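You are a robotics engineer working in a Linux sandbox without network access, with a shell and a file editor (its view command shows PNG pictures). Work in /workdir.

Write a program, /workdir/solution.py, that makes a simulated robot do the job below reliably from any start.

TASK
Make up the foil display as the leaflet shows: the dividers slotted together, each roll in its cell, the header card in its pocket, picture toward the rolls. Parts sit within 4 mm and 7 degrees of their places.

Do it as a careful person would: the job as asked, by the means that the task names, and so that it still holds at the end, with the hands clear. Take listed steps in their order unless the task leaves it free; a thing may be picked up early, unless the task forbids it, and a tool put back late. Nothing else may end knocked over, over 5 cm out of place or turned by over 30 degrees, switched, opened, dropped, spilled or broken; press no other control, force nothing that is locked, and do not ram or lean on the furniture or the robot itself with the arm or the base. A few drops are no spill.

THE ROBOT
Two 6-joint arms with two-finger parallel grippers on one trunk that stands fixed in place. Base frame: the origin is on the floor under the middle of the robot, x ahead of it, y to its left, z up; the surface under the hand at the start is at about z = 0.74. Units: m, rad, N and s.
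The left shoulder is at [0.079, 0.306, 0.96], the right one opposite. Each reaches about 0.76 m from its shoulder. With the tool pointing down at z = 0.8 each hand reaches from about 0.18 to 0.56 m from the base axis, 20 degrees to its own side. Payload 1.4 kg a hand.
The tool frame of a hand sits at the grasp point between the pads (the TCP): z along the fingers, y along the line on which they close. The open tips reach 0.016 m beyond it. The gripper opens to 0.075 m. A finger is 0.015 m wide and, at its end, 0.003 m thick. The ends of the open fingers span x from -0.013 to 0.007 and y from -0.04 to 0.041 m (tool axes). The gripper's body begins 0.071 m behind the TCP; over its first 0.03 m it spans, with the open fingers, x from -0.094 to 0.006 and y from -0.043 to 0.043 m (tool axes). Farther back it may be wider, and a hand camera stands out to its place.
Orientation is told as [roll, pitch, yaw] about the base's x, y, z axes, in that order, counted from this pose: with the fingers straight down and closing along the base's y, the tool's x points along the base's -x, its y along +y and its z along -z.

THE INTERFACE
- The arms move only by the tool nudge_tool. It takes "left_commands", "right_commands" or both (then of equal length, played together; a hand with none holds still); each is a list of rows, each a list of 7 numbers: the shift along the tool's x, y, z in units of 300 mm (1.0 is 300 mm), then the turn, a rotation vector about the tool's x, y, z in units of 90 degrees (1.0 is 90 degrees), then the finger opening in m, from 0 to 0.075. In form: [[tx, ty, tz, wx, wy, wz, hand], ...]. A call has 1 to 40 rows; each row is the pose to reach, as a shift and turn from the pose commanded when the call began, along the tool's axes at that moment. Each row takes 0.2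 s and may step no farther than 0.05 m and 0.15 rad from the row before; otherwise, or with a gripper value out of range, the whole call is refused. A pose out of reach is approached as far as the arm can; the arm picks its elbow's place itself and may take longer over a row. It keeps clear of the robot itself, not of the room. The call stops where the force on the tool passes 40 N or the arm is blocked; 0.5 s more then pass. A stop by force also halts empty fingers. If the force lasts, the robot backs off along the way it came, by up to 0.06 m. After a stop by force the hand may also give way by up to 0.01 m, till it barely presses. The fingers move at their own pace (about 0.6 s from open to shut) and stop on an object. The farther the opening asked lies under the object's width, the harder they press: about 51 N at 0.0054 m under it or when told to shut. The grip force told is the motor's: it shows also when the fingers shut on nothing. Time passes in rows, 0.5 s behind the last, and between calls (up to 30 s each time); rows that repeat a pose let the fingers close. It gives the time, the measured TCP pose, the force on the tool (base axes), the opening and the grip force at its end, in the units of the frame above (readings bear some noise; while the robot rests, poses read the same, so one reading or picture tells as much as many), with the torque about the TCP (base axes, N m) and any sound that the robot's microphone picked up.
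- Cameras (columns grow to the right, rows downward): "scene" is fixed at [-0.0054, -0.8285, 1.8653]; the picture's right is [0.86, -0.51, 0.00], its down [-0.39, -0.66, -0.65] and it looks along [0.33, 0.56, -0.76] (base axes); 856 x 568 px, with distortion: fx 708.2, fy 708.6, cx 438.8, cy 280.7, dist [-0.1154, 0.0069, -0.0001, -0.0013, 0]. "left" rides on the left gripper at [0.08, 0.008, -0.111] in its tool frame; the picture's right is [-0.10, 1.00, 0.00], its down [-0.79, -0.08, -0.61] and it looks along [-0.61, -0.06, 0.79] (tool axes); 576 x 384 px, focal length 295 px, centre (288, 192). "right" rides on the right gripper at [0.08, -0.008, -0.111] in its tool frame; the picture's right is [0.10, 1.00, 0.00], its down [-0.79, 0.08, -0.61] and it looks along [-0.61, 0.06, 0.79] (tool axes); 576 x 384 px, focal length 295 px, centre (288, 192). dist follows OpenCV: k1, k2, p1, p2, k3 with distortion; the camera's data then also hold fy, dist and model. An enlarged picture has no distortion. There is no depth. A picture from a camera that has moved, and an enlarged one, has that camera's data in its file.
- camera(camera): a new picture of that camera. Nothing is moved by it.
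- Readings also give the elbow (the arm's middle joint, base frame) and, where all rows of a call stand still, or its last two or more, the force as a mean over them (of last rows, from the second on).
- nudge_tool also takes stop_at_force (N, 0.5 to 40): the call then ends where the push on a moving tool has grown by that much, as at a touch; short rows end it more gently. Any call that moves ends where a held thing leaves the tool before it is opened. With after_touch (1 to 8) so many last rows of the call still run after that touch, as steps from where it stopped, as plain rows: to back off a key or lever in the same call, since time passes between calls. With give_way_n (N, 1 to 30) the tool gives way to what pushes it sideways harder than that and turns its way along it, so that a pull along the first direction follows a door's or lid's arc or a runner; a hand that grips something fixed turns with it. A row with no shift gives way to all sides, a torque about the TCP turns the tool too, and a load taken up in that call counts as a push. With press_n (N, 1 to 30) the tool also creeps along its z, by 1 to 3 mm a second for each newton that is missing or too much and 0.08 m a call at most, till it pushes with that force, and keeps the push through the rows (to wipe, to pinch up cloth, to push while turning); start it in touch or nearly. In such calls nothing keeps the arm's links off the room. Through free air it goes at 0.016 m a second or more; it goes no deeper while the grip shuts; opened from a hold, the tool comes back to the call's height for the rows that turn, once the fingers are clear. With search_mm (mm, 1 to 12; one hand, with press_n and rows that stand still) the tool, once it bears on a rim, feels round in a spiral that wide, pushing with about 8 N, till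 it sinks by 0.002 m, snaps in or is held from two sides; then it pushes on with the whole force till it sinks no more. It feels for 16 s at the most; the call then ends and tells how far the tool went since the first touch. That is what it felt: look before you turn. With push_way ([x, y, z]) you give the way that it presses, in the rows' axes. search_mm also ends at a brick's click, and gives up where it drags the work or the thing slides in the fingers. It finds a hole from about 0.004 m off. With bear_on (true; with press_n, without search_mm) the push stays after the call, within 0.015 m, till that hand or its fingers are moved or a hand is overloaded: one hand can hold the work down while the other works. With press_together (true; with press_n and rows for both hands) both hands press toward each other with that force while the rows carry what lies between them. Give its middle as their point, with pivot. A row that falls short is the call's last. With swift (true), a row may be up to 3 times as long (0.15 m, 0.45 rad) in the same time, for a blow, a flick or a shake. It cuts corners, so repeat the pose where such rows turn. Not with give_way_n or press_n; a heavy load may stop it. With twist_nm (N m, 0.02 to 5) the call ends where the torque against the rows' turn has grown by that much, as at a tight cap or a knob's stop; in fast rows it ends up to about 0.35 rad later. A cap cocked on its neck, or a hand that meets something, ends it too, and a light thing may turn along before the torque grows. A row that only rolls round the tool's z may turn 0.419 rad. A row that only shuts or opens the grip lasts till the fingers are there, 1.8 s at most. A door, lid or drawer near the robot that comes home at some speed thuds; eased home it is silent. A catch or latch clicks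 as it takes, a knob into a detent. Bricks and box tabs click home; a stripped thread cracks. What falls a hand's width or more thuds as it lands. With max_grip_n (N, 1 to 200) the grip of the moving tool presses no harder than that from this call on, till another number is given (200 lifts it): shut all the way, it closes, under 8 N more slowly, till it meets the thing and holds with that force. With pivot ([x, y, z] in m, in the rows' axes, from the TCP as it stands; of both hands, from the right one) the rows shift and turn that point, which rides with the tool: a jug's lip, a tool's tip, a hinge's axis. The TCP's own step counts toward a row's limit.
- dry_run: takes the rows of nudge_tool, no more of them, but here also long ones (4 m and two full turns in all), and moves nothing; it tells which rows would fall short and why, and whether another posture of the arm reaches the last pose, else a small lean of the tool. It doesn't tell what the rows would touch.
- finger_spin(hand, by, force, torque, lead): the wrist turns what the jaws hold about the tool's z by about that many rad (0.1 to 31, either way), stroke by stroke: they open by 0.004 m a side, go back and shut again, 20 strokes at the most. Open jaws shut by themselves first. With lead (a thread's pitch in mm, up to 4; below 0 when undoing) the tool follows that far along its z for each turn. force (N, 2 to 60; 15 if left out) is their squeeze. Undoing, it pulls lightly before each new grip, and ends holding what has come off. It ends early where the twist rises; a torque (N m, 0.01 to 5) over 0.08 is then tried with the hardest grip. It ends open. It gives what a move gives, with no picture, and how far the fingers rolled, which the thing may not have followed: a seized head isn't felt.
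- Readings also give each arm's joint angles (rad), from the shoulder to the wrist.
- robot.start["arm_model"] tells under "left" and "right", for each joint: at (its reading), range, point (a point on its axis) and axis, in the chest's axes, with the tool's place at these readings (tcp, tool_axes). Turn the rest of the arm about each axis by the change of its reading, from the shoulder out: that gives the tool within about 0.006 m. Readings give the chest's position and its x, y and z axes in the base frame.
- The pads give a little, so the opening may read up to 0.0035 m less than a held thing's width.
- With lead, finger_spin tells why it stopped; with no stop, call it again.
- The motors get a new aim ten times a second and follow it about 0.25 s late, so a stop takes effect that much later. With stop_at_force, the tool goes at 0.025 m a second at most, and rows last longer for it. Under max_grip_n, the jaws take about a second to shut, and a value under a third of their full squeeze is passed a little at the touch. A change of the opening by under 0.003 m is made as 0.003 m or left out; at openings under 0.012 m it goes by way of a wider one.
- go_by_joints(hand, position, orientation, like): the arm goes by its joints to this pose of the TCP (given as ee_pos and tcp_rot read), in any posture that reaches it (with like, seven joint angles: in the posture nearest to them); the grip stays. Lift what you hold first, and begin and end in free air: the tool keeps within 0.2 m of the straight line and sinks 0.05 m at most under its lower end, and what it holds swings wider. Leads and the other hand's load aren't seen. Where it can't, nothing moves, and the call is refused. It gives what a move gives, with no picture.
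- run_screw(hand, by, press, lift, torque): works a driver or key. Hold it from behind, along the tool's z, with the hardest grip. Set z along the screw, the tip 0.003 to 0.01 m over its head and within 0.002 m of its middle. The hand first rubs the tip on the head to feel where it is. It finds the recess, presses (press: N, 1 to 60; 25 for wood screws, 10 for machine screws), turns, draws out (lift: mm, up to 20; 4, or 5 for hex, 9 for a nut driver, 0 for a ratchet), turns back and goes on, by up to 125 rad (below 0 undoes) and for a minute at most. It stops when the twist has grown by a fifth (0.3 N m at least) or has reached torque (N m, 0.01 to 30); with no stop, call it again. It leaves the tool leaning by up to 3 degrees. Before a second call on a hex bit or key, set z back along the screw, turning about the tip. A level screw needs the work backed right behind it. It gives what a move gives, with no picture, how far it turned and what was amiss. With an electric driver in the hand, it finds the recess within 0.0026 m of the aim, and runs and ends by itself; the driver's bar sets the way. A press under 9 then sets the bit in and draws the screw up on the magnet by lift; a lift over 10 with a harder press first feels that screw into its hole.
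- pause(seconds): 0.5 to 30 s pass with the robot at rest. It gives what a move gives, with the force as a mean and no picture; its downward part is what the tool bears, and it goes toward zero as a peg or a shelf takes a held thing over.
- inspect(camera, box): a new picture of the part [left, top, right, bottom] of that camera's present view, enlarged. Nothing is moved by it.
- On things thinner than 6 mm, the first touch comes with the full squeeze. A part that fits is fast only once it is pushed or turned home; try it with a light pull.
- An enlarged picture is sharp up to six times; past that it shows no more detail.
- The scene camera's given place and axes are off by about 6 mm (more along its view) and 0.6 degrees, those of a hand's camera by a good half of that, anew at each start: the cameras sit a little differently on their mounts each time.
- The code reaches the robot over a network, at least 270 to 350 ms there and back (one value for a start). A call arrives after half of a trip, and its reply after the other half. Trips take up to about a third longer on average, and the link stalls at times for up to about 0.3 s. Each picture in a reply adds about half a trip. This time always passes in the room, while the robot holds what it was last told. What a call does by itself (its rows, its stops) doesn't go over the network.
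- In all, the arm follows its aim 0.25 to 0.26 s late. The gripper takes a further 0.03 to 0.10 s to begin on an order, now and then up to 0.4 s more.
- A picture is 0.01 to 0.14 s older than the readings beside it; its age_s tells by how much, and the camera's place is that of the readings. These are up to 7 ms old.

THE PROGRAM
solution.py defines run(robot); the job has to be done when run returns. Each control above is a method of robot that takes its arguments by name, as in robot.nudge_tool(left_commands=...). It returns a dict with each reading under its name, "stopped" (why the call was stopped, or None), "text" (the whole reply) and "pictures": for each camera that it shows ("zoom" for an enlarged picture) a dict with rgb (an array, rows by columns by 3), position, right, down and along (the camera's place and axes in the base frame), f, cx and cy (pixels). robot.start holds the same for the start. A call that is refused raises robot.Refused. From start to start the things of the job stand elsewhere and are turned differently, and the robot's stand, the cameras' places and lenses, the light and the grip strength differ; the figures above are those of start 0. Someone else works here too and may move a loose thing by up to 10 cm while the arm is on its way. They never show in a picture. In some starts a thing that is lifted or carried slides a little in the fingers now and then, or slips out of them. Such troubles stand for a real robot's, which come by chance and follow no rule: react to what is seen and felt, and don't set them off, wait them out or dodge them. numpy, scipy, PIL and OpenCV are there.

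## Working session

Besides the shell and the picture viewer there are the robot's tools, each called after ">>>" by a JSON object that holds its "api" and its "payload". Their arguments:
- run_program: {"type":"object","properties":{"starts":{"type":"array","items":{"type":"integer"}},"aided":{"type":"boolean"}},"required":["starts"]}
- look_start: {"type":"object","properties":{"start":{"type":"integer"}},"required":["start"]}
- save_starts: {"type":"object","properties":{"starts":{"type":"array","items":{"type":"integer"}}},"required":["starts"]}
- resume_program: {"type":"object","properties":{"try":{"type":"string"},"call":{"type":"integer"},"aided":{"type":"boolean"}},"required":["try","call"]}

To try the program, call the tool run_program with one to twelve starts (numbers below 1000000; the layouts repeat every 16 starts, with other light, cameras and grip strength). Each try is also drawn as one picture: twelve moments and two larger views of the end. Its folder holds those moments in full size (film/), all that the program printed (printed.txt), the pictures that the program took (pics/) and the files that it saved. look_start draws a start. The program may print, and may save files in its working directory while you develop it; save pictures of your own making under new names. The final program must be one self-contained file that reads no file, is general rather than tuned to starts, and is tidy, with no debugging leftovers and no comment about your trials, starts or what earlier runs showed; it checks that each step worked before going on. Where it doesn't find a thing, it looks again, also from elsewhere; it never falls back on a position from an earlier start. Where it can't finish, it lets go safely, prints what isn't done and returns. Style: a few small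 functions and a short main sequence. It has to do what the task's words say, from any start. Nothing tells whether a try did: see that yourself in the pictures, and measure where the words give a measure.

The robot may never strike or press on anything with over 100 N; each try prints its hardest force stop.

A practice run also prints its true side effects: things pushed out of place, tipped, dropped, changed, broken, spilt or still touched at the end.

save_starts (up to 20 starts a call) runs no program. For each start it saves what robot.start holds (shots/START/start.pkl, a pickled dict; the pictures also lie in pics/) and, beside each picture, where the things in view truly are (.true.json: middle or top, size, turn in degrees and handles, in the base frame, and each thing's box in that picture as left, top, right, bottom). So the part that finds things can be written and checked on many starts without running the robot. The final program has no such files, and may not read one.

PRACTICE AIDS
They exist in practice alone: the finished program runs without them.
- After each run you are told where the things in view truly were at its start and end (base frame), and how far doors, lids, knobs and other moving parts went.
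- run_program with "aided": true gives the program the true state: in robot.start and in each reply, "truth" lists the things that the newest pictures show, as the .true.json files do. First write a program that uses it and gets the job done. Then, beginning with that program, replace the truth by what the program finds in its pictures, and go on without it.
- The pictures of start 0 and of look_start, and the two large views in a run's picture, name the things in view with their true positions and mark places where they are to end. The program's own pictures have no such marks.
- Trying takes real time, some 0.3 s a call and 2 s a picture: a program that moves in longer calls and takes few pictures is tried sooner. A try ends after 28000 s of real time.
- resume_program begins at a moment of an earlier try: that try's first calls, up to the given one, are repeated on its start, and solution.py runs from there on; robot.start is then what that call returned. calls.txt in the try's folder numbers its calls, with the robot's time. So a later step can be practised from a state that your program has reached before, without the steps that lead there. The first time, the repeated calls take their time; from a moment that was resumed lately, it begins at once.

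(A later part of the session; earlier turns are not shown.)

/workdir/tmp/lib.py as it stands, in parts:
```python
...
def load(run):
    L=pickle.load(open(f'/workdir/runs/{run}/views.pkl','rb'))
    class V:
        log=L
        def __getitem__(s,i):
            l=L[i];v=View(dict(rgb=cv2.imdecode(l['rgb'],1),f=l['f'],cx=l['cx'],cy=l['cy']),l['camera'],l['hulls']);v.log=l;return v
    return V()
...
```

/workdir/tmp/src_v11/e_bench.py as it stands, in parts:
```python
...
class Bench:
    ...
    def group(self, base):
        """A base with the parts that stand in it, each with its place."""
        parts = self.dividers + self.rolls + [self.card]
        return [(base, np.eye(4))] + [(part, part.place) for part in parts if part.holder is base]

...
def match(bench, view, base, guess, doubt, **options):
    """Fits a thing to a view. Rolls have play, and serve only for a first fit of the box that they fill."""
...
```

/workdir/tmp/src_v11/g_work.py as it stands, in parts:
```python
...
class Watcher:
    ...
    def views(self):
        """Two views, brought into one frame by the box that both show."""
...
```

View /workdir/runs/069_start123/film.png

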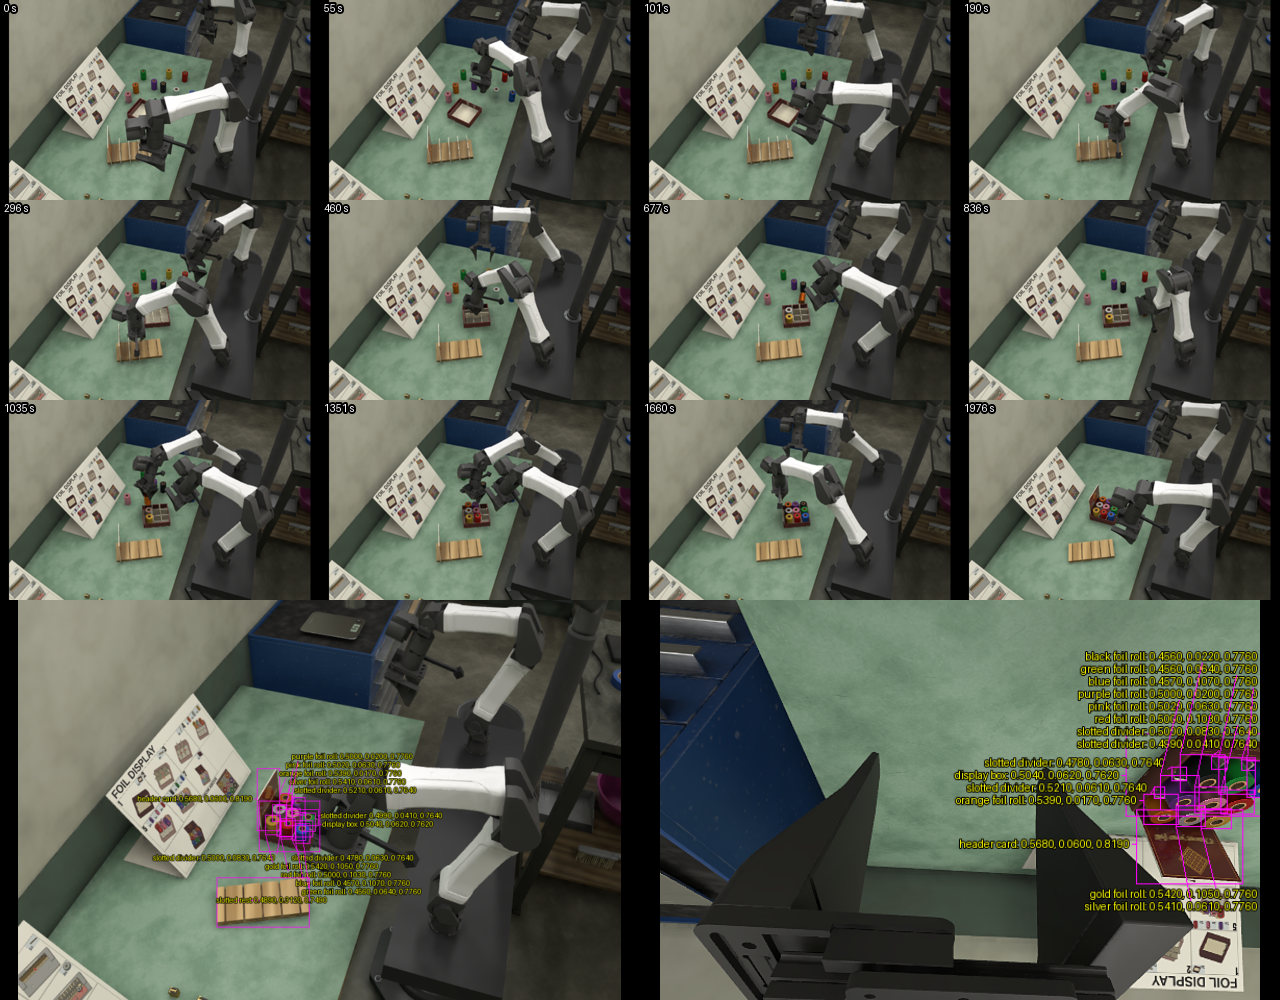

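```bash
cd /workdir; ls runs | tr '\n' ' '; echo; ls runs/*/views.pkl | wc -l; python3 - <<'E'
import pickle
L=pickle.load(open('/workdir/runs/068_start114/views.pkl','rb'))
for t in L[-1]['truth']: print(t)
E
cat shots/*/*.true.json 2>/dev/null | head -60; ls start0 start0/pics
```

```text
002_start1 003_start13 004_start6 005_start6 006_start22 006_start7 006_start8 007_start0 007_start14 007_start2 007_start3 007_start5 007_start9 008_start2 009_start22 009_start8 010_start22 011_start22 012_start14 013_start14 013_start3 013_start8 014_start3 015_start3 016_start3 016_start8 017_start3 018_start8 019_start8 020_start8 021_start8 022_start8 023_start8 024_start8 025_start8 026_start8 027_start8 028_start8 029_start8 030_start8 031_start8 032_start8 033_start8 034_start8 035_start16 035_start17 035_start18 035_start19 036_start16 036_start17 036_start19 036_start20 037_start19 037_start21 037_start23 037_start24 037_start25 037_start26 038_start21 038_start24 038_start25 038_start27 038_start28 038_start30 039_start25 039_start28 039_start29 039_start30 039_start31 039_start32 040_start30 040_start31 040_start33 040_start34 040_start36 040_start38 040_start41 040_start43 041_start0 042_start30 042_start31 042_start33 042_start36 042_start38 042_start42 043_start30 043_start31 043_start33 043_start38 043_start42 044_start30 044_start35 044_start37 044_start39 044_start42 044_start57 045_start48 045_start49 045_start50 045_start52 045_start54 045_start55 045_start56 045_start59 045_start60 045_start61 045_start62 045_start63 046_start62 047_start48 047_start54 047_start59 047_start62 047_start66 047_start70 047_start73 047_start78 048_start0 049_start0 050_start0 051_start54 051_start57 051_start62 051_start70 051_start73 051_start78 052_start78 053_start78 054_start62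 055_start54 056_start100 056_start101 056_start102 056_start103 056_start104 056_start105 056_start106 056_start107 056_start108 056_start109 056_start110 056_start111 057_start106 058_start106 059_start16 059_start17 059_start18 059_start19 059_start20 059_start21 059_start22 059_start23 060_start112 061_start24 061_start26 061_start27 061_start29 062_start26 062_start27 062_start29 063_start26 063_start27 063_start29 064_start26 064_start29 065_start113 065_start114 065_start115 065_start116 065_start117 065_start118 067_start103 067_start110 067_start114 068_start110 068_start114 069_start119 069_start120 069_start121 069_start122 069_start123 069_start124 
133
{'name': 'display box', 'centre': [0.412, 0.03, 0.762], 'size': [0.133, 0.142, 0.044], 'yaw': -87.0, 'tilt': 0, 'foot_top_z': [0.74, 0.784]}
{'name': 'slotted divider', 'centre': [0.429, 0.032, 0.764], 'size': [0.124, 0.003, 0.04], 'yaw': -87.0, 'tilt': 0, 'foot_top_z': [0.744, 0.784]}
{'name': 'slotted divider', 'centre': [0.387, 0.029, 0.764], 'size': [0.124, 0.003, 0.04], 'yaw': -87.0, 'tilt': 0, 'foot_top_z': [0.744, 0.784]}
{'name': 'slotted divider', 'centre': [0.41, 0.009, 0.764], 'size': [0.124, 0.003, 0.04], 'yaw': 3.0, 'tilt': 180, 'foot_top_z': [0.744, 0.784]}
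{'name': 'slotted divider', 'centre': [0.407, 0.051, 0.764], 'size': [0.124, 0.003, 0.04], 'yaw': 3.0, 'tilt': 179, 'foot_top_z': [0.744, 0.784]}
{'name': 'header card', 'centre': [0.512, 0.2, 0.821], 'size': [0.123, 0.003, 0.15], 'yaw': -99.0, 'tilt': 1, 'foot_top_z': [0.746, 0.896]}
{'name': 'gold foil roll', 'centre': [0.45, 0.076, 0.776], 'size': [0.037, 0.037, 0.064], 'yaw': -94.0, 'tilt': 0, 'foot_top_z': [0.744, 0.808]}
{'name': 'silver foil roll', 'centre': [0.449, 0.033, 0.776], 'size': [0.037, 0.037, 0.064], 'yaw': 63.0, 'tilt': 180, 'foot_top_z': [0.744, 0.808]}
{'name': 'orange foil roll', 'centre': [0.454, -0.009, 0.776], 'size': [0.037, 0.037, 0.064], 'yaw': -19.0, 'tilt': 0, 'foot_top_z': [0.744, 0.808]}
{'name': 'red foil roll', 'centre': [0.405, 0.072, 0.776], 'size': [0.037, 0.037, 0.064], 'yaw': -98.0, 'tilt': 0, 'foot_top_z': [0.744, 0.808]}
{'name': 'pink foil roll', 'centre': [0.408, 0.029, 0.776], 'size': [0.037, 0.037, 0.064], 'yaw': -110.0, 'tilt': 0, 'foot_top_z': [0.744, 0.808]}
{'name': 'purple foil roll', 'centre': [0.412, -0.011, 0.776], 'size': [0.037, 0.037, 0.064], 'yaw': -111.0, 'tilt': 180, 'foot_top_z': [0.744, 0.808]}
{'name': 'blue foil roll', 'centre': [0.362, 0.07, 0.776], 'size': [0.037, 0.037, 0.064], 'yaw': -59.0, 'tilt': 0, 'foot_top_z': [0.744, 0.808]}
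{'name': 'green foil roll', 'centre': [0.366, 0.029, 0.776], 'size': [0.037, 0.037, 0.064], 'yaw': 31.0, 'tilt': 0, 'foot_top_z': [0.744, 0.808]}
{'name': 'black foil roll', 'centre': [0.366, -0.015, 0.776], 'size': [0.037, 0.037, 0.064], 'yaw': -27.0, 'tilt': 0, 'foot_top_z': [0.744, 0.808]}
{'name': 'slotted rest', 'centre': [0.422, 0.214, 0.749], 'size': [0.1, 0.22, 0.018], 'yaw': -99.0, 'tilt': 0, 'foot_top_z': [0.74, 0.758]}
start0:
pics

start0/pics:
000_left.json
000_left.png
000_right.json
000_right.png
000_scene.json
000_scene.png
```

```bash
cd /workdir; cat > tmp/endstat.py <<'E'
import pickle,glob,sys,numpy as np,os
np.set_printoptions(precision=1,suppress=True,linewidth=200)
M,P=-4.4,42.6;C='gold silver orange red pink purple blue green black'.split()
def state(T):
    b=[t for t in T if t['name']=='display box']
    if not b: return None
    b=b[0];a=np.radians(b['yaw']+90);R=np.array([[np.cos(a),-np.sin(a)],[np.sin(a),np.cos(a)]])
    loc=lambda t:(np.array(t['centre'][:2])-b['centre'][:2])*1e3@R
    D=[None]*4;E=np.full((9,2),np.nan)
    for t in T:
        p=loc(t)
        if 'divider' in t['name'] and abs(t['centre'][2]-.764)<.0015 and abs(p).max()<35:
            dy=(t['yaw']-b['yaw']+45)%90-45;cross=abs((t['yaw']-b['yaw']+90)%180-90)<45
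            i=(0 if p[0]>M else 1) if cross else (2 if p[1]<0 else 3);D[i]=(dy,p-[(M+P/2,0),(M-P/2,0),(M,-P/2),(M,P/2)][i])
        n=t['name'].split()[0]
        if n in C and abs(t['centre'][2]-.776)<.0015:
            i=C.index(n);e=p-(M+P*(1-i//3),P*(1-i%3))
            if abs(e).max()<10:E[i]=e
    return D,E
out={}
for f in sorted(glob.glob('/workdir/runs/0[3-6]*/views.pkl')):
    L=pickle.load(open(f,'rb'));S=[(l['call'],state(l['truth'])) for l in L if l['truth']];S=[(c,s) for c,s in S if s]
    if S: out[f.split('/')[-2]]=S
pickle.dump(out,open('/workdir/tmp/endstat.pkl','wb'))
E
python3 tmp/endstat.py; cat > tmp/es2.py <<'E'
import pickle,numpy as np
np.set_printoptions(precision=1,suppress=True,linewidth=200)
O=pickle.load(open('/workdir/tmp/endstat.pkl','rb'));A=[]
for run,S in O.items():
    full=[(c,D,E) for c,(D,E) in S if all(D)]
    if not full: continue
    seq=[]
    for n in range(10):
        x=[D for c,D,E in full if (~np.isnan(E[:,0])).sum()==n]
        seq.append('%+d%+d'%(x[-1][2][0],x[-1][3][0]) if x else '  . ')
    nine=[(D,E) for c,D,E in full if not np.isnan(E).any()]
    if nine:
        D,E=nine[-1];e=np.linalg.norm(E,axis=1);A.append(E)
        print(run.ljust(13),' '.join(seq),'max %.1f'%e.max(),e.argmax(),E[e.argmax()],'cross y',np.array([D[0][1][1],D[1][1][1]]))
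A=np.array(A);print(len(A));print(A.mean(0).T);print(A.std(0).T);e=np.linalg.norm(A,axis=2).max(1);print([(e>t).mean() for t in (3,3.5,4)])
E
python3 tmp/es2.py
```

```text
030_start8      .    .    .    .    .    .  +0+0 +0+0 +0+0 -3-1 max 2.0 2 [-1.5 -1.4] cross y [-0.9  1.3]
035_start16   +0+0 +0-2 -2-2 -2-2 -2-2 -2-2 -2-2 -2-2 -2-2 -2-1 max 3.1 8 [0.8 3. ] cross y [-1.   0.6]
035_start18   +0+1 +0+1 -1+1 -1+1 -1+1 +0+1 +0+1 +0+1 +0+1 +0+0 max 2.6 6 [2.3 1.3] cross y [-0.8  0.2]
035_start19   +0+0 +0+0 +0+0 +0+0 +0+0 +0+0 +0+0 +0+0 +2+1 +2+1 max 2.5 6 [2.4 0.7] cross y [ 0.8 -0.8]
036_start16   +1+0 -1-1 -1-1 -1-1 -1+0 -1+0 -1+0 -1+0 +0+0 +0+2 max 4.1 1 [-0.3  4.1] cross y [1.4 0.6]
036_start17   +0+0 +0+0 +0-1 -1-1 -1+0 -1+0 -1+0 +1+0 +1+0 +0+0 max 2.0 2 [-1.7 -1.2] cross y [0.6 0.1]
036_start19   +0+0 +0+0 +0+1 +0+0 +0+0 +0+0 +0+0 +0+0 +1+0 +1+3 max 2.8 1 [1.1 2.6] cross y [ 0.  -0.7]
036_start20   +0+0 +0+0 +0+1 +1+1 +1+1 +1+1 +1+1 +1+1 +3+2 +1+1 max 2.8 1 [0.5 2.8] cross y [ 0.6 -0.2]
037_start19   +0+0 +0+0 +0+0 +0+0 +0+0 +0+1 +0+1 +0+1 +0+1 +0+1 max 3.1 7 [ 1.6 -2.7] cross y [-0.6 -0.3]
037_start23   +0+0 -3-1 +1-1 +1-1 +1-1 +0+0 +1+0 +1+0 +1+0 +0-1 max 2.6 7 [1.6 2.1] cross y [-0.5  0.8]
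037_start24   +0+1 +0+1 +0+1 +0+1 +0+0 +0+0 +0+0 +4+1 +0+0 -1+0 max 4.5 1 [-2.7  3.7] cross y [0.6 1.3]
037_start26   +0+0 +0+0 -2-1 -2-1 -2-1 -2-1 -1+0 -1+1 -1+1 +0+1 max 2.3 2 [-1.4 -1.8] cross y [0.3 0.5]
038_start21   +1+1 +1+1 +1+1 +1+1 +1+1 +1+1 +1+1 +1+1 +1+1 -1+0 max 3.4 8 [-1.4  3.1] cross y [0.9 1. ]
038_start24   +1+1 +1+1 +1+1 +1+1 +1+1 +1+1 +1+1 +1+1 +1+0 -1-1 max 2.7 8 [1.3 2.4] cross y [-0.3  0.5]
038_start27   +0+1 +0+1 +0+1 +0+1 +0+0 +0+0 +0+2 +0+2 +2+2 +2+2 max 4.0 6 [ 2.8 -2.9] cross y [ 0.6 -0.3]
039_start25   +0+0 +0+1 +1+3 +1+3 +1+3 +1+2 +1+2 +1+2 +1+2 +0+2 max 3.6 1 [-0.8  3.5] cross y [0.4 0.1]
039_start28   +0+0 +0+0 +1+0 +1+0 +0+0 +0+0 +0+0 +0+0 +0+0 +0+1 max 3.0 0 [-2.   2.3] cross y [-0.1 -0.1]
039_start29   +1+1 +1+0 +0+1 +0+1 +0+1 +0+1 +0+1 +0+1 +0+1 -1+0 max 4.0 1 [-3.2  2.5] cross y [-0.7  0.3]
039_start32   -1-3 -1-2 -1-1 -1-1 -1-1 +1-1 +1-1 +1-1 -1+0 -1+0 max 2.7 7 [-1.2  2.4] cross y [0.4 1.1]
040_start33   +0+0 +0+0 -1+0 -1+0 -1+0 +0+0 +0+0 +0+0 +1+0 +1+0 max 3.8 3 [-3.2  2. ] cross y [0.6 0.8]
040_start34   +1+0 +1+0 +1+3 +3+3 +3+3 +3+3 +3+3 +3+3 +3+3 +0+0 max 3.5 8 [-0.1  3.5] cross y [1.5 1.1]
040_start41   +0+0 +1+1 +1+1 +1+1 +1+1 +1+1 +1+0 +1-1 +1-1 -2-1 max 3.0 8 [1.7 2.4] cross y [ 0.1 -0.1]
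040_start43   +0+0 +0+0 +0+0 +0+1 +0+2 +0+2 +0+2 +1+2 +1+2 +0+1 max 3.8 2 [-2.8 -2.7] cross y [ 0.4 -0.1]
042_start36   +0+0 +0+0 -3-1 -2-1 -2-1 -2-1 -2-1 +1+0 +2+0 +2+0 max 2.9 6 [1.9 2.2] cross y [0.9 0.3]
043_start31   +0+0 +0+0 -1+2 -1+2 -1+1 -1+1 -1+1 -1+1 +1+1 +1+2 max 5.2 1 [1.5 5. ] cross y [1.  0.6]
043_start33   +1+1 +0+1 +0+1 +0+1 +0+1 +0+1 +0+1 +0+1 +0-1 -1-1 max 4.1 7 [-1.5  3.8] cross y [0.5 0.7]
043_start38   +1+1 +0+0 -1+0 +0+1 +0+1 +0+1 +0+1 +0+1 +0+1 +0+0 max 4.0 5 [2.1 3.5] cross y [0.8 1.1]
043_start42   +1+1 +1+1 +0+0 +0+0 +0+0 +0+0 +1+0 +1+1 -3+0 -2-1 max 3.4 8 [0.2 3.4] cross y [-0.5  0.8]
044_start30   +1-1 -1+1 -2-1 +3+1 +3+1 +2+1 +2+1 +1+0 +1+0 +1+0 max 3.5 2 [1.8 3. ] cross y [0.9 1.1]
044_start35   +1+0 +0+0 +0+1 +1+1 +1+1 +1+1 +1+1 +1+1 +1+1 +2+2 max 2.9 6 [-2.1 -1.9] cross y [ 0.6 -0.3]
044_start37   +0+0 +0+0 -2+0 -1+0 -1+0 -1+0 -1+0 -1+2 +0+1 +0+1 max 3.1 4 [1.1 3. ] cross y [0.7 0.7]
044_start39   +0+0 +1+1 -1+1 -1+1 -1+1 +0+0 +0+2 +4+1 +1+0 +1+0 max 3.7 7 [1.5 3.4] cross y [1.3 1.1]
044_start42   -1+0 -3-2 +0-2 +0-2 +0+0 +0+0 +0+0 +0-1 +0-1 -2-1 max 4.0 8 [-0.8  3.9] cross y [-0.1  0.3]
044_start57   +0+1 +0+1 +0+0 +0+0 +0+0 +0+1 +0+2 +0+1 +0+1 +0+1 max 3.6 4 [ 1.8 -3.2] cross y [-0.7 -0.2]
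045_start48   +0+1 +0+1 +0+1 +0+1 +0+1 +0+1 +0+1 +0+1 +1+0 +0+0 max 2.0 3 [ 0.5 -1.9] cross y [0.4 0.2]
045_start49   +0+0 +0+1 -2+0 -2+0 -1+0 -1+0 -1+0 -1+0 -1+0 -1-1 max 3.0 1 [-1.2 -2.8] cross y [-0.6 -0.2]
045_start50   +0+0 +0+0 +1+3 +1+3 +1+3 +1+3 +1+3 +1+3 +2+3 +2+3 max 4.1 1 [0.1 4.1] cross y [ 1.2 -0.7]
045_start52   +0+0 -1-2 -1-2 +2-1 +2-1 +2+0 +1+0 +1+0 +1-2 +0-2 max 4.9 7 [2.4 4.2] cross y [0.1 1.1]
045_start54   +1+0 +1+0 +1+0 +1+0 +1+0 +1+1 +1+1 +1+1 -1+0 -2+0 max 3.6 6 [3.2 1.7] cross y [-0.8  0.2]
045_start55   +1+0 +0+0 +1+0 +1+0 +1+0 +0+0 -1+0 -1+1 +0+1 +0+1 max 2.7 3 [-2.4 -1.1] cross y [0.4 0.3]
045_start56   +0-3 -1+1 +0+1 +0+1 +0+0 +0+0 +1+4 +1+3 +1+1 +1+1 max 3.7 7 [3.  2.2] cross y [ 1.3 -0.4]
045_start60   +0+0 -1+0 -1+0 -1+0 -1+0 -1+0 -1+0 -1+0 -1+0 +0+0 max 2.9 5 [-1.1  2.7] cross y [0.7 0.4]
045_start61   +1+1 +1+0 -1+0 -1+0 -1+0 -1+0 -1+0 -1+0 -1+0 -1-1 max 2.8 2 [-2.1 -1.8] cross y [0.6 0.3]
045_start63   +1+1 +1+0 +1+0 +1+1 +0+1 +1+0 +1+0 +0+1 +0+1 -1-1 max 3.2 5 [1.2 2.9] cross y [1.1 0.9]
047_start48   +1+1 +0+3 +0+2 +0+2 +0+2 +1+3 +1+1 +1+2 +0+1 +0+1 max 4.5 1 [1.5 4.2] cross y [1.4 1.1]
047_start54   +0+1 +0+1 +3+3 +3+3 +3+2 +0+2 +0+2 +0+1 +0+1 -1+1 max 3.1 8 [0.  3.1] cross y [0.1 0.7]
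047_start59   +1+1 +0+0 +0+0 +0+1 +0+1 +0+1 +0+0 +0+0 +0+0 -1+0 max 2.8 5 [1.5 2.4] cross y [0.9 0.7]
047_start62   +0+0 +0+0 +1+1 +1+1 +1+1 +1+1 +1+1 +1+1 +1+1 +2+3 max 4.3 6 [ 1.5 -4. ] cross y [ 1.  -0.6]
047_start66   +0+0 +1+1 +1+3 +1+3 +1+3 +1+3 +1+3 +1+0 +1-1 -2-3 max 3.4 0 [ 0.3 -3.4] cross y [-0.2  0.2]
047_start70   +0+0 +0+0 +0+0 +0+0 +0+0 +0+0 +0+0 +0+0 +1+0 -1+0 max 2.6 4 [ 1.  -2.4] cross y [-0.8  0.2]
047_start73   +1+0 +1+0 +1+0 +1+0 +1+0 +0+1 +0+1 +0+1 +2+1 +1+0 max 3.0 5 [-3.   0.1] cross y [0.9 0.6]
051_start54   +0+0 -1+0 -1+0 -1+0 -1+0 -1+0 -1+0 -1+0 +2+0 +1+0 max 2.6 8 [-2.2  1.3] cross y [ 0.5 -0.6]
051_start57   +0+0 +0+0 +0+0 +0+0 +0+0 +0+0 +0+0 +0+0 +2+0 +0-1 max 3.0 6 [2.5 1.7] cross y [0.1 0.4]
051_start62   +1+1 +1+0 +1+0 +1+0 +1+1 +0+1 +0+1 +0+1 +1+0 +0-1 max 3.1 8 [-2.9  1.1] cross y [0.6 0.3]
051_start70   +0+0 +0+0 +0+2 +0+1 +0+1 +0+1 +0+1 +0+1 +0+1 +0+1 max 4.1 1 [-1.3  3.9] cross y [0.4 0.2]
051_start73   +0+0 +0+0 +0+0 +0+0 +0+0 +1+0 +1+0 +1+0 +3+1 +1+0 max 2.7 3 [ 2.3 -1.3] cross y [0.4 0.2]
051_start78   -1-3 +0+1 -1+1 +3+1 +1+1 +1+1 +1+1 +1+1 +1+1 +2+2 max 3.8 2 [-3.3 -1.9] cross y [ 0.9 -0.2]
052_start78     .    .    .    .    .    .    .    .    .  +0+0 max 2.8 7 [1.1 2.6] cross y [0.4 0.9]
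053_start78     .    .    .    .    .    .    .    .    .  +0+1 max 3.4 1 [-2.1  2.7] cross y [0.4 0.9]
054_start62     .    .    .    .    .    .    .    .    .  +0-1 max 2.4 7 [-2.1  1.3] cross y [0.6 1.1]
055_start54     .    .    .    .    .    .    .    .    .  -2-1 max 2.3 0 [1.7 1.6] cross y [-0.9 -0.1]
067_start103  +1+0 +0+0 -2+0 -2-1 +1+0 +0+0 +0+0 -1+0 +1+1 +1+1 max 2.6 0 [2.  1.7] cross y [-0.2 -0.2]
068_start114  +1+0 +1+0 +1+0 +1+0 +1+1 +0+1 +0+0 +0+0 +0+0 +0+0 max 2.8 5 [2.3 1.7] cross y [1.1 0.3]
63
[[ 0.1 -0.4 -0.4  0.1  0.1 -0.   0.3  0.1 -0.2]
 [ 0.7  1.  -0.2  0.4 -0.   0.1  0.6  0.5  0.5]]
[[1.5 1.2 1.3 1.2 1.1 1.3 1.4 1.3 1.3]
 [1.1 1.7 1.5 1.1 1.2 1.2 1.4 1.7 1.4]]
[np.float64(0.5555555555555556), np.float64(0.36507936507936506), np.float64(0.20634920634920634)]
```

```bash
cd /workdir; cat > tmp/es3.py <<'E'
import pickle,numpy as np
np.set_printoptions(precision=1,suppress=True,linewidth=220)
O=pickle.load(open('/workdir/tmp/endstat.pkl','rb'));F=[];Z=[];N=[]
for run,S in O.items():
    if run<'035' or '052'<=run<'056': continue
    full=[(c,D,E) for c,(D,E) in S if all(D)]
    nine=[(D,E) for c,D,E in full if not np.isnan(E).any()]
    if not nine: continue
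    first=np.array([next(E[i] for c,D,E in full if not np.isnan(E[i,0])) for i in range(9)])
    F.append(first);N.append(nine[0][1]);Z.append(nine[-1][1])
    e=np.linalg.norm(nine[-1][1],axis=1)
    for i in np.where(e>3.7)[0]:
        seq=[];
        for n in range(i+1,10):
            x=[E[i] for c,D,E in full if (~np.isnan(E[:,0])).sum()==n and not np.isnan(E[i,0])]
            if x: seq.append('%.0f,%.0f'%tuple(x[0]))
        print(run,i,' | '.join(seq),'end',nine[-1][1][i])
F,N,Z=map(np.array,(F,N,Z))
for n,A in(('first',F),('all in',N),('end',Z)):
    e=np.linalg.norm(A,axis=2);print(n,'mean x',A.mean(0)[:,0],'y',A.mean(0)[:,1],'\n   sd x',A.std(0)[:,0],'y',A.std(0)[:,1],'\n   >3,3.5,4 per roll',[round((e>t).mean(),3) for t in(3,3.5,4)],'per run',[round((e.max(1)>t).mean(),2) for t in(3,3.5,4)])
print('first->allin',(N-F).std((0,2)),'allin->end',(Z-N).std((0,2)))
E
python3 tmp/es3.py
```

```text
036_start16 1 2,1 | 2,1 | 2,1 | 2,1 | 2,1 | 2,1 | 2,1 | 2,1 end [-0.3  4.1]
036_start16 2 -1,-1 | -1,-1 | -1,-1 | -1,-1 | -1,-1 | -1,-1 | -1,-1 end [0.1 3.7]
037_start24 1 -0,2 | -0,2 | -0,2 | -0,2 | -0,2 | -0,2 | -0,2 | -0,2 end [-2.7  3.7]
038_start27 6 2,-2 | 2,-2 | 2,-2 end [ 2.8 -2.9]
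038_start27 7 1,-3 | 1,-3 end [ 1.7 -3.5]
039_start29 1 -1,-1 | -1,2 | -1,2 | -1,2 | -1,2 | -1,2 | -1,2 | -1,2 end [-3.2  2.5]
040_start33 3 1,1 | 1,1 | 1,1 | 1,1 | -0,1 | -0,1 end [-3.2  2. ]
040_start43 2 -2,-2 | -2,-2 | -2,-2 | -2,-2 | -2,-2 | -2,-2 | -2,-2 end [-2.8 -2.7]
043_start31 1 2,4 | 2,4 | 2,3 | 2,3 | 2,3 | 2,3 | 2,3 | 2,3 end [1.5 5. ]
043_start33 7 2,2 | 2,2 end [-1.5  3.8]
043_start38 5 2,3 | 2,3 | 2,3 | 2,3 end [2.1 3.5]
044_start39 7 1,2 | 1,2 end [1.5 3.4]
044_start42 8 1,4 end [-0.8  3.9]
045_start50 1 0,4 | 0,4 | 0,4 | 0,4 | 0,4 | 0,4 | 0,4 | 0,4 end [0.1 4.1]
045_start50 2 -3,-2 | -3,-2 | -3,-2 | -3,-2 | -3,-2 | -3,-2 | -3,-2 end [-3.  -2.4]
045_start52 7 3,4 | 3,4 end [2.4 4.2]
045_start56 7 3,2 | 3,2 end [3.  2.2]
047_start48 1 2,3 | 2,3 | 2,3 | 2,3 | 2,3 | 2,3 | 2,3 | 2,3 end [1.5 4.2]
047_start62 6 0,0 | 0,0 | 0,0 end [ 1.5 -4. ]
051_start70 1 -0,3 | -0,3 | -0,3 | -0,3 | -0,3 | -0,3 | -0,3 | -0,3 end [-1.3  3.9]
051_start78 2 2,3 | 1,2 | 1,2 | 1,2 | 1,2 | 1,2 | 1,2 end [-3.3 -1.9]
first mean x [ 0.4 -0.  -0.1  0.3 -0.1  0.2  0.6  0.6  0.8] y [-0.1  0.1 -0.1 -0.3 -0.6  0.2 -0.5 -1.   0. ] 
   sd x [1.2 1.1 1.4 1.3 1.4 1.4 1.2 1.3 1.3] y [1.6 2.2 1.5 1.2 1.3 1.3 1.6 2.  1.5] 
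   >3,3.5,4 per roll [np.float64(0.159), np.float64(0.073), np.float64(0.029)] per run [np.float64(0.78), np.float64(0.53), np.float64(0.26)]
all in mean x [0.6 0.2 0.1 0.5 0.5 0.5 0.5 0.5 0.8] y [ 0.5  0.8 -0.2  0.1 -0.4  0.2 -0.  -0.1  0. ] 
   sd x [1.1 1.1 1.3 1.1 1.2 1.3 1.2 1.3 1.3] y [1.1 1.7 1.4 1.  1.2 1.2 1.2 1.8 1.5] 
   >3,3.5,4 per roll [np.float64(0.08), np.float64(0.036), np.float64(0.011)] per run [np.float64(0.47), np.float64(0.21), np.float64(0.1)]
end mean x [ 0.1 -0.4 -0.5  0.1 -0.  -0.1  0.3  0.1 -0.1] y [ 0.8  1.  -0.3  0.4 -0.1  0.2  0.6  0.4  0.5] 
   sd x [1.5 1.2 1.3 1.3 1.1 1.3 1.4 1.3 1.3] y [1.1 1.7 1.5 1.1 1.3 1.2 1.4 1.8 1.4] 
   >3,3.5,4 per roll [np.float64(0.107), np.float64(0.056), np.float64(0.025)] per run [np.float64(0.59), np.float64(0.4), np.float64(0.22)]
first->allin [1.  1.4 0.7 0.8 1.1 0.6 1.  1.2 0. ] allin->end [1.3 1.1 1.3 1.  1.  0.9 1.2 1.1 1.1]
```

```bash
cd /workdir; cat > tmp/es4.py <<'E'
import pickle,numpy as np,re,sys
np.set_printoptions(precision=0,suppress=True,linewidth=220)
O=pickle.load(open('/workdir/tmp/endstat.pkl','rb'))
for run in sys.argv[1:]:
    S=O[run];nine=[(c,D,E) for c,(D,E) in S if all(D) and not np.isnan(E).any()]
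    ev=[(int(m.group(1)),m.group(2)) for l in open(f'/workdir/runs/{run}/log.txt') for m in [re.match(r'\[(\d+)\] (JOB head|push \w+ .*|grasped \w+|seat \w+|TROUBLE.*)',l)] if m and int(m.group(1))>=nine[0][0]-2]
    print(run);last=None
    rows=[(c,'      '+' '.join('%+d%+d'%tuple(np.round(e)) for e in E)+'  skew %+d %+d'%(D[2][0],D[3][0])) for c,D,E in nine]
    for c,t in sorted(rows+ev):
        if t!=last: print('  ',c,t[:90])
        last=t
E
python3 tmp/es4.py 047_start62 051_start78 051_start70 047_start48 045_start52 040_start33 039_start29
```

```text
047_start62
   747       +1+1 +0+1 +1-1 +1+0 +0+0 -1+0 +0+0 -1+1 +0-1  skew +1 +1
   748 seat black
   750 JOB head
   754       +1+1 +0+1 +1-1 +1+0 +0+0 -1+0 +0+0 -1+1 +0-1  skew +1 +1
   757 grasped header
   764       +1+1 +0+1 +1-1 +1+0 +0+0 -1+0 +0+0 -1+1 +0-1  skew +1 +1
   768 TROUBLE the right hand has no free way
   779       +1+1 +0+1 +1-1 +1+0 +0+0 -1+0 +0+0 -1+1 +0-1  skew +1 +1
   790 TROUBLE the right hand has no free way
   805       +1+1 +0+1 +1-1 +1+0 +0+0 -1+0 +0+0 -1+1 +0-1  skew +1 +1
   816 TROUBLE the right hand has no free way
   820 TROUBLE the left hand is held up
   835       +1+1 +0+1 +1-1 +1+0 +0+0 -1+0 +0+0 -1+1 +0-1  skew +1 +1
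   846 TROUBLE the right hand has no free way
   861       +1+1 +0+1 +1-1 +1+0 +0+0 -1+0 +0+0 -1+1 +0-1  skew +1 +1
   872 TROUBLE the right hand has no free way
   892       +1+1 +0+1 +1-1 +1+0 +0+0 -1+0 +0+0 -1+1 +0-1  skew +1 +1
   892 push rest [64.6 -1.9  0.   0.   0.  -0.5]
   904       +1+1 +0+1 +1-1 +1+0 +0+0 -1+0 +0+0 -1+1 +0-1  skew +1 +1
   904 push rest [10.8 -5.3  0.   0.   0.  -0.5]
   907       +1+1 +0+1 +1-1 +1+0 +0+0 -1+0 +0+0 -1+1 +0-1  skew +1 +1
   907 push box [187.5 -62.7   0.    0.    0.  -13.6]
   919       +1+1 -1+1 +1+0 +2+0 +0+1 -2+0 +1-3 -1+0 -1+1  skew +1 +3
   919 push box [179.4  26.3   0.    0.    0.   -3. ]
   933       +1+1 -1+1 +1-1 +1-1 -1+1 -2-1 +1-4 -1-1 -1-1  skew +2 +3
   933 push box [181.3   5.5   0.    0.    0.   -0.7]
   946       +1+2 -1+1 +1+0 +0+0 -1+1 -1+0 +2-4 -1-1 +2-1  skew +2 +3
   946 push box [ 9.8  7.8  0.   0.   0.  -0.4]
051_start78
   767       +2+1 -1+2 +1+2 +1-2 +2+0 +2-1 +0+0 +1+2 +0+1  skew +0 +1
   768 seat black
   770 JOB head
   774       +2+1 -1+2 +1+2 +1-2 +2+0 +2-1 +0+0 +1+2 +0+1  skew +0 +1
   777 grasped header
   796       +2+1 -1+2 +1+2 +1-2 +2+0 +2-1 +0+0 +1+2 +0+1  skew +0 +1
   821       +2+1 -1+2 +1+2 +1-2 +2+0 +2-2 +0+0 +1+2 +0+1  skew +0 +1
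   824       +1+1 -2+2 +1+3 +0-2 +1+0 +1-1 -2+0 +1-5 +0-1  skew +3 +3
   826       +1+2 -2+3 +1+4 +0-1 +1+0 +1-1 -1+1 +1-4 +1+0  skew +3 +3
   829       +1+1 -1+3 +2+3 +1-1 +2+0 +1-1 -1+1 +1-4 +1+0  skew +3 +3
   832       +1+1 -1+3 +2+3 +1-2 +2+0 +1-1 -1+1 +1-4 +1+0  skew +3 +3
   845       +1+1 -1+3 +2+3 +1-2 +2+0 +2-1 -1+1 +1-4 +1+0  skew +3 +3
   893       +1+1 -1+3 +1+3 +1-2 +2+0 +2-1 -1+1 +1-4 +1-1  skew +4 +3
   896       +1+1 -1+3 +2+3 +1-1 +2+0 +2-1 -1+1 +2-4 +1-1  skew +4 +3
   898 TROUBLE the header card does not go in
   908       +2+2 -1+2 +1+3 +2-1 +2+0 +2-1 +0+2 +2-3 +0-1  skew +2 +2
   950       +1+2 -1+3 +2+4 +1-1 +2+0 +2-1 -1+1 +2-4 +1-1  skew +3 +3
   967       +2+2 -1+2 +0+3 +2-1 +2+0 +2-1 +0+2 +2-3 +0-1  skew +3 +2
   970       +2+2 -1+2 +0+3 +2-1 +2+0 +2-1 +0+2 +1-3 +0-1  skew +3 +2
   972       +1+1 -1+3 +1+3 +1-1 +2+1 +1-1 -1+2 +1-3 +1+0  skew +3 +3
   975       +1+1 -1+3 +1+3 +1-1 +2+0 +1-1 -1+1 +1-4 +1-1  skew +3 +3
   980       +1+2 -1+3 +1+4 +1-1 +2+1 +1-1 -1+1 +1-4 +1-1  skew +3 +3
   1061       +0+1 -2+3 +0+3 +0-2 +1+0 +1-1 -1+1 +1-4 +0-1  skew +3 +3
   1069       +0+1 -2+3 +0+3 +0-2 +1+0 +1-1 -2+1 +1-4 +0-1  skew +3 +3
   1135       +1+1 -1+3 +1+3 +1-2 +2+0 +1-1 -1+1 +1-4 +1-1  skew +3 +3
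   1151       +1+1 -1+3 +1+3 +1-2 +1+0 +1-1 -1+1 +1-4 +1-1  skew +3 +3
   1153 TROUBLE the header card does not go in
   1162       +1+1 -1+3 +0+3 +0-2 +0+0 +0-1 -1+1 +1-4 +0-1  skew +3 +3
   1418 TROUBLE the header card does not go in
   1428       +0+1 -1+3 +0+3 +0-2 +0+0 +0-1 -1+1 +1-4 +0-1  skew +3 +3
   1447       +1+1 -1+3 +0+3 +0-2 +0+0 +0-1 -1+1 +1-4 +0-1  skew +3 +3
   1684 TROUBLE the header card does not go in
   1694       -1+1 -1+3 +0+3 +0-2 +0+0 +0-1 -1+1 +1-4 +0-1  skew +3 +3
   1713       -2+1 -1+3 +0+3 +0-2 +0+0 +0-1 -1+1 +1-4 +0-1  skew +3 +3
   1950 TROUBLE the header card does not go in
   1960       -1+1 -1+3 +0+3 +0-2 +0+0 +0-1 -1+1 +1-4 +0-1  skew +3 +3
   1979       -2+1 -1+3 +0+3 +0-2 +0+0 +0-1 -1+1 +1-4 +0-1  skew +3 +3
   2216 TROUBLE the header card does not go in
   2226       -2+1 -1+3 -3-2 +0-2 +0+0 +0-1 -1+1 +1-4 +0-1  skew +3 +3
   2226 push rest [34.3  0.6  0.   0.   0.  -0.1]
   2229       -2+1 -1+3 -3-2 +0-2 +0+0 +0-1 -1+1 +1-4 +0-1  skew +3 +3
   2229 push box [ 197.1 -106.2    0.     0.     0.   -27.4]
   2241       -1+1 -2+2 -3-2 +1-1 +1+0 +0-1 -2+3 +0-3 -1+0  skew +2 +2
   2241 push box [193.1  75.7   0.    0.    0.   -0.9]
   2255       -1+1 -1+2 -3-2 +1-1 +1+0 +0-1 -2+2 +0-3 -1-1  skew +2 +2
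   2255 push box [194.9  -0.2   0.    0.    0.   -0.2]
   2268       -2+1 -2+3 -3-2 +0-1 -1+1 +0-2 -2+2 +0-3 -1+0  skew +2 +2
   2268 push box [10.3  3.2  0.   0.   0.   2.5]
051_start70
   585       +2-1 +0+3 +0-2 +0+1 +1+0 +1+0 +1+2 +1+1 +2-2  skew +0 +1
   586 seat black
   588 JOB head
   592       +2-1 +0+3 +0-2 +0+1 +1+0 +1+0 +1+2 +1+1 +2-2  skew +0 +1
   596 grasped header
   607       +2-1 +0+3 +0-2 +0+1 +1+0 +1+0 +1+2 +1+1 +2-2  skew +0 +1
   651 seat header
   656       +2-1 +0+3 +0-2 +0+1 +1+0 +1+0 +1+2 +1+1 +2-2  skew +0 +1
   656 push rest [27.8 -1.6  0.   0.   0.   0.7]
   659       +2-1 +0+3 +0-2 +0+1 +1+0 +1+0 +1+2 +1+1 +2-2  skew +0 +1
   659 push box [ 36.8 -16.6   0.    0.    0.  -25.2]
   671       +0+0 -1+4 +0-1 +0+2 +1+1 +0+0 +0+2 +1+1 +1-2  skew +0 +1
   671 push box [ 12.3 -19.2   0.    0.    0.  -14.2]
   674       +0+0 -1+4 +0-1 +0+2 +1+1 +0+0 +0+2 +1+1 +1-2  skew +0 +1
   677 seat header
047_start48
   596       -1+0 +2+3 +0-1 +0+0 -1-1 +0-1 +0-3 +1+0 +1-1  skew +0 +1
   597 seat black
   599 JOB head
   603       -1+0 +2+3 +0-1 +0+0 -1-1 +0-1 +0-3 +1+0 +1-1  skew +0 +1
   606 grasped header
   613       -1+0 +2+3 +0-1 +0+0 -1-1 +0-1 +0-3 +1+0 +1-1  skew +0 +1
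   636       -1+0 +2+3 +0-1 +0+0 +0-1 +0-1 +0-3 +1+0 +2-2  skew +0 +1
   638       -1+0 +2+3 +0-1 +0+0 +1+0 +0-1 +0-3 +1+1 +2-2  skew +0 +1
   641       -1+0 +2+3 +0-1 +0+0 +1+0 +1-2 +0-3 +1+1 +2-2  skew +0 +1
   646       -1+0 +2+3 +0+0 +0+0 +1+0 +1-2 +0-3 +2+0 +2-2  skew +0 +1
   648       -2+1 +1+4 +0+0 -1+1 +0+0 +0-1 -1-2 +1+1 +1-1  skew +0 +2
   651       -1+0 +1+3 +0-1 -1+0 -1-1 -1-2 -2-3 +1+0 +0-2  skew +0 +2
   654       -1+0 +1+4 +0-1 -1+0 -1-1 -1-2 -2-3 +1+0 +0-2  skew +0 +2
   657 seat header
   662       -1+0 +1+4 +0-1 -1+0 -1-1 -1-2 -2-3 +1+0 +0-2  skew +0 +2
   662 push rest [94.5 -2.   0.   0.   0.   0.4]
   674       -1+0 +1+4 +0-1 -1+0 -1-1 -1-2 -2-3 +1+0 +0-2  skew +0 +2
   674 push rest [6.6 1.4 0.  0.  0.  1.1]
   677       -1+0 +1+4 +0-1 -1+0 -1-1 -1-2 -2-3 +1+0 +0-2  skew +0 +2
   677 push box [ 12.3 -54.5   0.    0.    0.  -16.9]
   689       -1+1 +2+4 +0-1 +0+1 +0+0 +0-1 +0-1 +1+2 +0+0  skew +0 +1
   689 push box [14.4  1.3  0.   0.   0.  -2.3]
   692       -1+1 +2+4 +0-1 +0+1 +0+0 +0-1 +0-1 +1+2 +0+0  skew +0 +1
   695 seat header
045_start52
   531       +0-2 +1+0 +1+3 -1+2 +2-1 +2+1 -1+1 +3+4 +0+0  skew +1 -2
   532 seat black
   533 JOB head
   536       +0-2 +1+0 +1+3 -1+2 +2-1 +2+1 -1+1 +3+4 +0+0  skew +1 -2
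   539 grasped header
   547       +0-2 +1+0 +1+3 -1+2 +2-1 +2+1 -1+1 +3+4 +0+0  skew +1 -2
   579       +0-2 +1+0 +1+3 -1+2 +2-1 +2+1 -1+1 +3+4 +0+0  skew +1 -1
   581       +0-2 +1+0 +1+3 -1+2 +2-1 +2+1 +0+1 +3+4 +0+0  skew +1 -1
   583       +0-3 +1-1 +0+2 -1+1 +2-2 +2+0 +0+0 +3+3 +0-1  skew +1 -1
   587       +0-3 +1-1 +1+3 -1+1 +2-2 +2+0 +0+0 +3+3 +0-1  skew +1 -1
   589       +0-3 +1-1 +1+3 +0+1 +2-2 +2+0 +0+0 +3+3 +0-1  skew +1 -1
   594 seat header
   597       +0-3 +1-1 +1+3 +0+1 +2-2 +2+0 +0+0 +3+3 +0-1  skew +1 -1
   597 push rest [59.4  1.4  0.   0.   0.   1.1]
   606       +0-3 +1-1 +1+3 +0+1 +2-2 +2+0 +0+0 +3+3 +0-1  skew +1 -1
   606 push rest [9.1 3.7 0.  0.  0.  1.2]
   608       +0-3 +1-1 +1+3 +0+1 +2-2 +2+0 +0+0 +3+3 +0-1  skew +1 -1
   608 push box [ 61.6 -55.5   0.    0.    0.  -35.9]
   617       +0-2 +1+1 +1+4 -1+2 +1+0 +1+1 -2+2 +2+4 +0+1  skew +1 -1
   617 push box [ 63.9  10.3   0.    0.    0.  -19.4]
   626       +1-2 +0+0 -1+2 +0+1 +2-1 +0+0 +2+2 +2+4 -1+1  skew +0 -2
   626 push box [-6.3  9.1  0.   0.   0.  -1.1]
   628       +1-2 +0+0 -1+2 +0+1 +2-1 +0+0 +2+2 +2+4 -1+1  skew +0 -2
   630 seat header
040_start33
   695       +0+0 +0+1 +1-1 +0+1 -1-2 +2-1 +0-1 -2+0 +2-2  skew +2 +2
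   696 JOB head
   696 seat black
   699       +0+0 +0+1 +1-1 +0+1 -1-2 +2-1 +0-1 -2+0 +2-2  skew +2 +2
   702 grasped header
   712       +0+0 +0+1 +1-1 +0+1 -1-2 +2-1 +0-1 -2+0 +2-2  skew +2 +2
   720       +1+0 +0+1 +1-1 +0+1 -1-2 +2-1 +0-1 -2+0 +2-2  skew +2 +2
   722       +1+0 +0+1 +1-1 +0+1 -1-2 +2-1 +0+0 -2+0 +2-2  skew +2 +2
   725       +0+0 +0+1 +1-1 +0+1 -1-2 +2-1 +0+0 -2+0 +2-2  skew +2 +2
   729       -1+1 +0+1 +1-1 +0+1 -1-2 +2-1 +0+0 -2+0 +2-2  skew +2 +2
   753       -2+1 +0+1 +1-1 +0+1 -1-2 +2-1 +0+0 -2+0 +2-2  skew +2 +2
   757       -2+1 +0+1 +1-1 +0+1 -1-2 +2-1 +0+0 -2+0 +2-2  skew +2 +1
   761       -2+1 +0+1 +1-1 +1+1 -1-2 +2-1 +0-1 -2+0 +2-2  skew +2 +1
   763       -2+1 +0+1 +2-2 +1+1 -1-2 +2-1 +0-1 -2+0 +3-2  skew +2 +1
   765       -3+0 +0+1 +1-1 +0+1 -2-1 +2-1 -1-1 -2+0 +2-2  skew +2 +1
   767       -2+1 +0+1 +1-1 +0+1 -1-2 +2-1 +0+0 -1+1 +2-2  skew +2 +1
   770       -2+0 +0+1 +2-2 +1+1 -1-2 +2-1 +0+0 -2+0 +2-2  skew +2 +1
   802       -2+0 +0+1 +2-2 +1+1 -1-2 +2-1 +0-1 -2+0 +2-2  skew +2 +1
   806       -2+0 +0+1 +2-2 +1+1 -1-2 +2-1 +0-1 -2+0 +3-2  skew +1 +1
   808       -2+0 +0+1 +2-2 +1+1 -1-2 +3-1 +0-1 -2+0 +3-2  skew +1 +1
   809 TROUBLE the header card does not go in
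   816       -2+0 +0+1 +2-2 +1+1 -1-2 +3-1 +0-1 -2+0 +3-2  skew +2 +1
   825       -2-1 +0+1 +2-2 +1+1 -1-2 +3-1 +0-1 -2+0 +3-2  skew +2 +1
   869       -3-1 -1+1 +1-1 +0+1 -2-1 +2-1 -1-1 -2+0 +2-2  skew +1 +1
   871       -3+0 -1+2 +2+0 +0+2 -2+0 +2+0 -1+0 -2+1 +2-1  skew +1 +1
   890       -3+0 -2+2 +1+0 +0+2 -2+0 +2+0 -1+0 -2+1 +2-1  skew +1 +1
   914       -3+0 -1+1 +1+0 +0+2 -2+0 +2+0 -1+0 -2+1 +2-1  skew +1 +0
   916       -3+0 -1+1 +1+0 +0+2 -2+0 +2-1 -1+0 -2+1 +2-1  skew +1 +0
   918       -3+0 -1+1 +1+0 +0+2 -1-1 +2-1 -1+0 -2+1 +2-1  skew +1 +0
   922       -3+0 -1+1 +2+0 +0+1 -1-1 +2-1 -1+0 -2+1 +2-2  skew +1 +0
   924       -2-1 -1+0 +1-1 +1+1 -1-1 +1-1 +0+1 -2+1 +1-1  skew +0 +0
   926       -3+0 -1+0 +2-1 +1+1 -1-2 +2-1 -1-1 -2+0 +3-3  skew +1 +0
   928       -3+0 -2+1 +0-1 +0+1 -2+0 +1+0 -1+1 -2+2 +1+0  skew +1 +0
   931       -2+0 -1+1 +1-1 +0+2 -1+0 +2+0 +0+1 -2+1 +1-1  skew +0 +0
   954 TROUBLE the header card does not go in
   961       -2+1 -2+2 +1-1 +0+2 -2+0 +1+0 +0+1 -2+1 +1-1  skew +1 +0
   994       -2+0 -2+2 +1-1 +0+2 -2+1 +2+0 +0+1 -2+1 +1-1  skew +0 +0
   996       -2+0 -2+2 +1-1 +0+2 -2+0 +2+0 +0+1 -2+1 +1-1  skew +0 +0
   1000       -1-1 -2+2 +1-1 +1+1 -1+0 +2+0 +0+1 -2+1 +1-1  skew +0 +0
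   1003       -1-1 -1+1 +1-1 +1+1 -1+0 +2+0 -1+0 -2+1 +2-1  skew +0 +0
   1019       -1-1 -2+0 +1-1 +1+1 -1+0 +2+0 -1+0 -2+1 +2-1  skew +0 -1
   1021       -1-1 -2+0 +1-1 +1+1 -1+0 +2+0 -1+0 -2+0 +2-1  skew +0 -1
   1023       -1-1 -2+0 +1-1 +1+1 -1+0 +1-1 -1+0 -2+0 +2-1  skew +0 -1
   1025       -1-1 -2+0 +1-2 +1+1 -1+0 +1-1 +0+0 -2+0 +2-1  skew +0 -1
   1046       -1-1 -2+0 +2-2 +1+0 -1+0 +1-1 +0+0 -1+0 +2-1  skew +0 -1
   1048       -2+0 -2+1 +1-2 +0+1 -2+0 +0-1 -1+0 -2+0 +1-1  skew +0 -1
   1050       -2+0 -2+0 +1-2 +0+1 -2+0 +0-1 -1+0 -2+0 +1-1  skew +0 -1
   1051 TROUBLE the header card does not go in
   1058       -2+0 -2+0 -2+2 +0+1 -2+0 +1-1 -1+0 -2+0 +1-1  skew +1 +0
   1091       -2+0 -2+0 -2+2 +0+1 -2+0 +1-1 -1+0 -2+0 +1-1  skew +0 -1
   1093       -2+0 -2+0 -2+2 +0+1 -2+0 +1-1 -1+0 -2+0 +1-1  skew +1 -1
   1095       -2+0 -2+0 -2+2 +0+1 -2+0 +1-1 -1+0 -2+0 +2-2  skew +1 -1
   1097       -2+0 -2+0 -2+2 +0+1 -1+0 +1-1 -1+0 -2+0 +2-2  skew +1 -1
   1099       -1+0 -1+1 -2+2 +1+2 -1+0 +1+0 +0+1 -2+1 +1+0  skew +0 -1
   1101       -1+0 -1+1 -2+2 +1+2 -1+0 +2-1 +0+1 -2+1 +2-1  skew +1 -1
   1103       -2+0 -1+1 -2+2 +1+1 -1+0 +2-1 -1+0 -1+0 +2-2  skew +1 -1
   1105       -1+0 -1+0 -1+2 +1+1 -1+0 +2-1 +0+1 -1+1 +2-1  skew +0 -1
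   1108       -1+0 -1+0 -1+2 +0+1 -1+0 +2-1 -1+0 -1+1 +2-1  skew +1 -1
   1110 seat header
   1114       -1+0 -1+0 -1+2 +0+1 -1+0 +2-1 -1+0 -1+1 +2-1  skew +1 -1
   1114 push rest [-2.6 -0.2  1.8 -0.3 -0.1  0.9]
   1117       -1+0 -1+0 -1+2 +0+1 -1+0 +2-1 -1+0 -1+1 +2-1  skew +1 -1
   1117 push box [ 52.8 -65.9   2.7   0.6  -0.1 -43.4]
   1127       -3+1 -2+1 -3+3 -2+1 -3+0 +0-1 -2+2 -2+1 -2+1  skew +1 +0
   1127 push box [ 44.4   9.1   2.3   0.5   0.9 -22.7]
   1137       -3+2 -2+2 -2+3 -3+2 -2+1 -1-1 -2+3 -2+1 -1+0  skew +1 +0
   1137 push box [ 3.7 16.1  2.4  1.6  0.7 -8.4]
039_start29
   510       +0+0 -1+2 +0-1 -1+0 +1-1 -1+1 -1+0 +0-1 +0+1  skew +0 +1
   511 JOB head
   511 seat black
   514       +0+0 -1+2 +0-1 -1+0 +1-1 -1+1 -1+0 +0-1 +0+1  skew +0 +1
   517 grasped header
   525       +0+0 -1+2 +0-1 -1+0 +1-1 -1+1 -1+0 +0-1 +0+1  skew +0 +1
   556 seat header
   559       +0+0 -1+2 +0-1 -1+0 +1-1 -1+1 -1+0 +0-1 +0+1  skew +0 +1
   559 push rest [78.  -2.6  3.8 -0.2  0.   1. ]
   568       +0+0 -1+2 +0-1 -1+0 +1-1 -1+1 -1+0 +0-1 +0+1  skew +0 +1
   568 push rest [ 5.3 -0.7  3.9 -0.3 -0.1  1.2]
   570       +0+0 -1+2 +0-1 -1+0 +1-1 -1+1 -1+0 +0-1 +0+1  skew +0 +1
   570 push box [ 53.1 -65.2   0.9  -0.3   0.  -40.3]
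   579       -2+1 -3+2 -2+0 -2+1 -2-1 -2+1 -1+2 -2+2 -2+3  skew +0 +1
   579 push box [ 44.5   9.7   3.5   0.6   0.9 -18.8]
   588       -3+1 -3+2 -3-1 -2+1 -2-2 -3+0 -2+3 -2+1 -2+2  skew -1 +0
   588 push box [ 3.1 14.7  1.6  1.4 -0.  -3.5]
```

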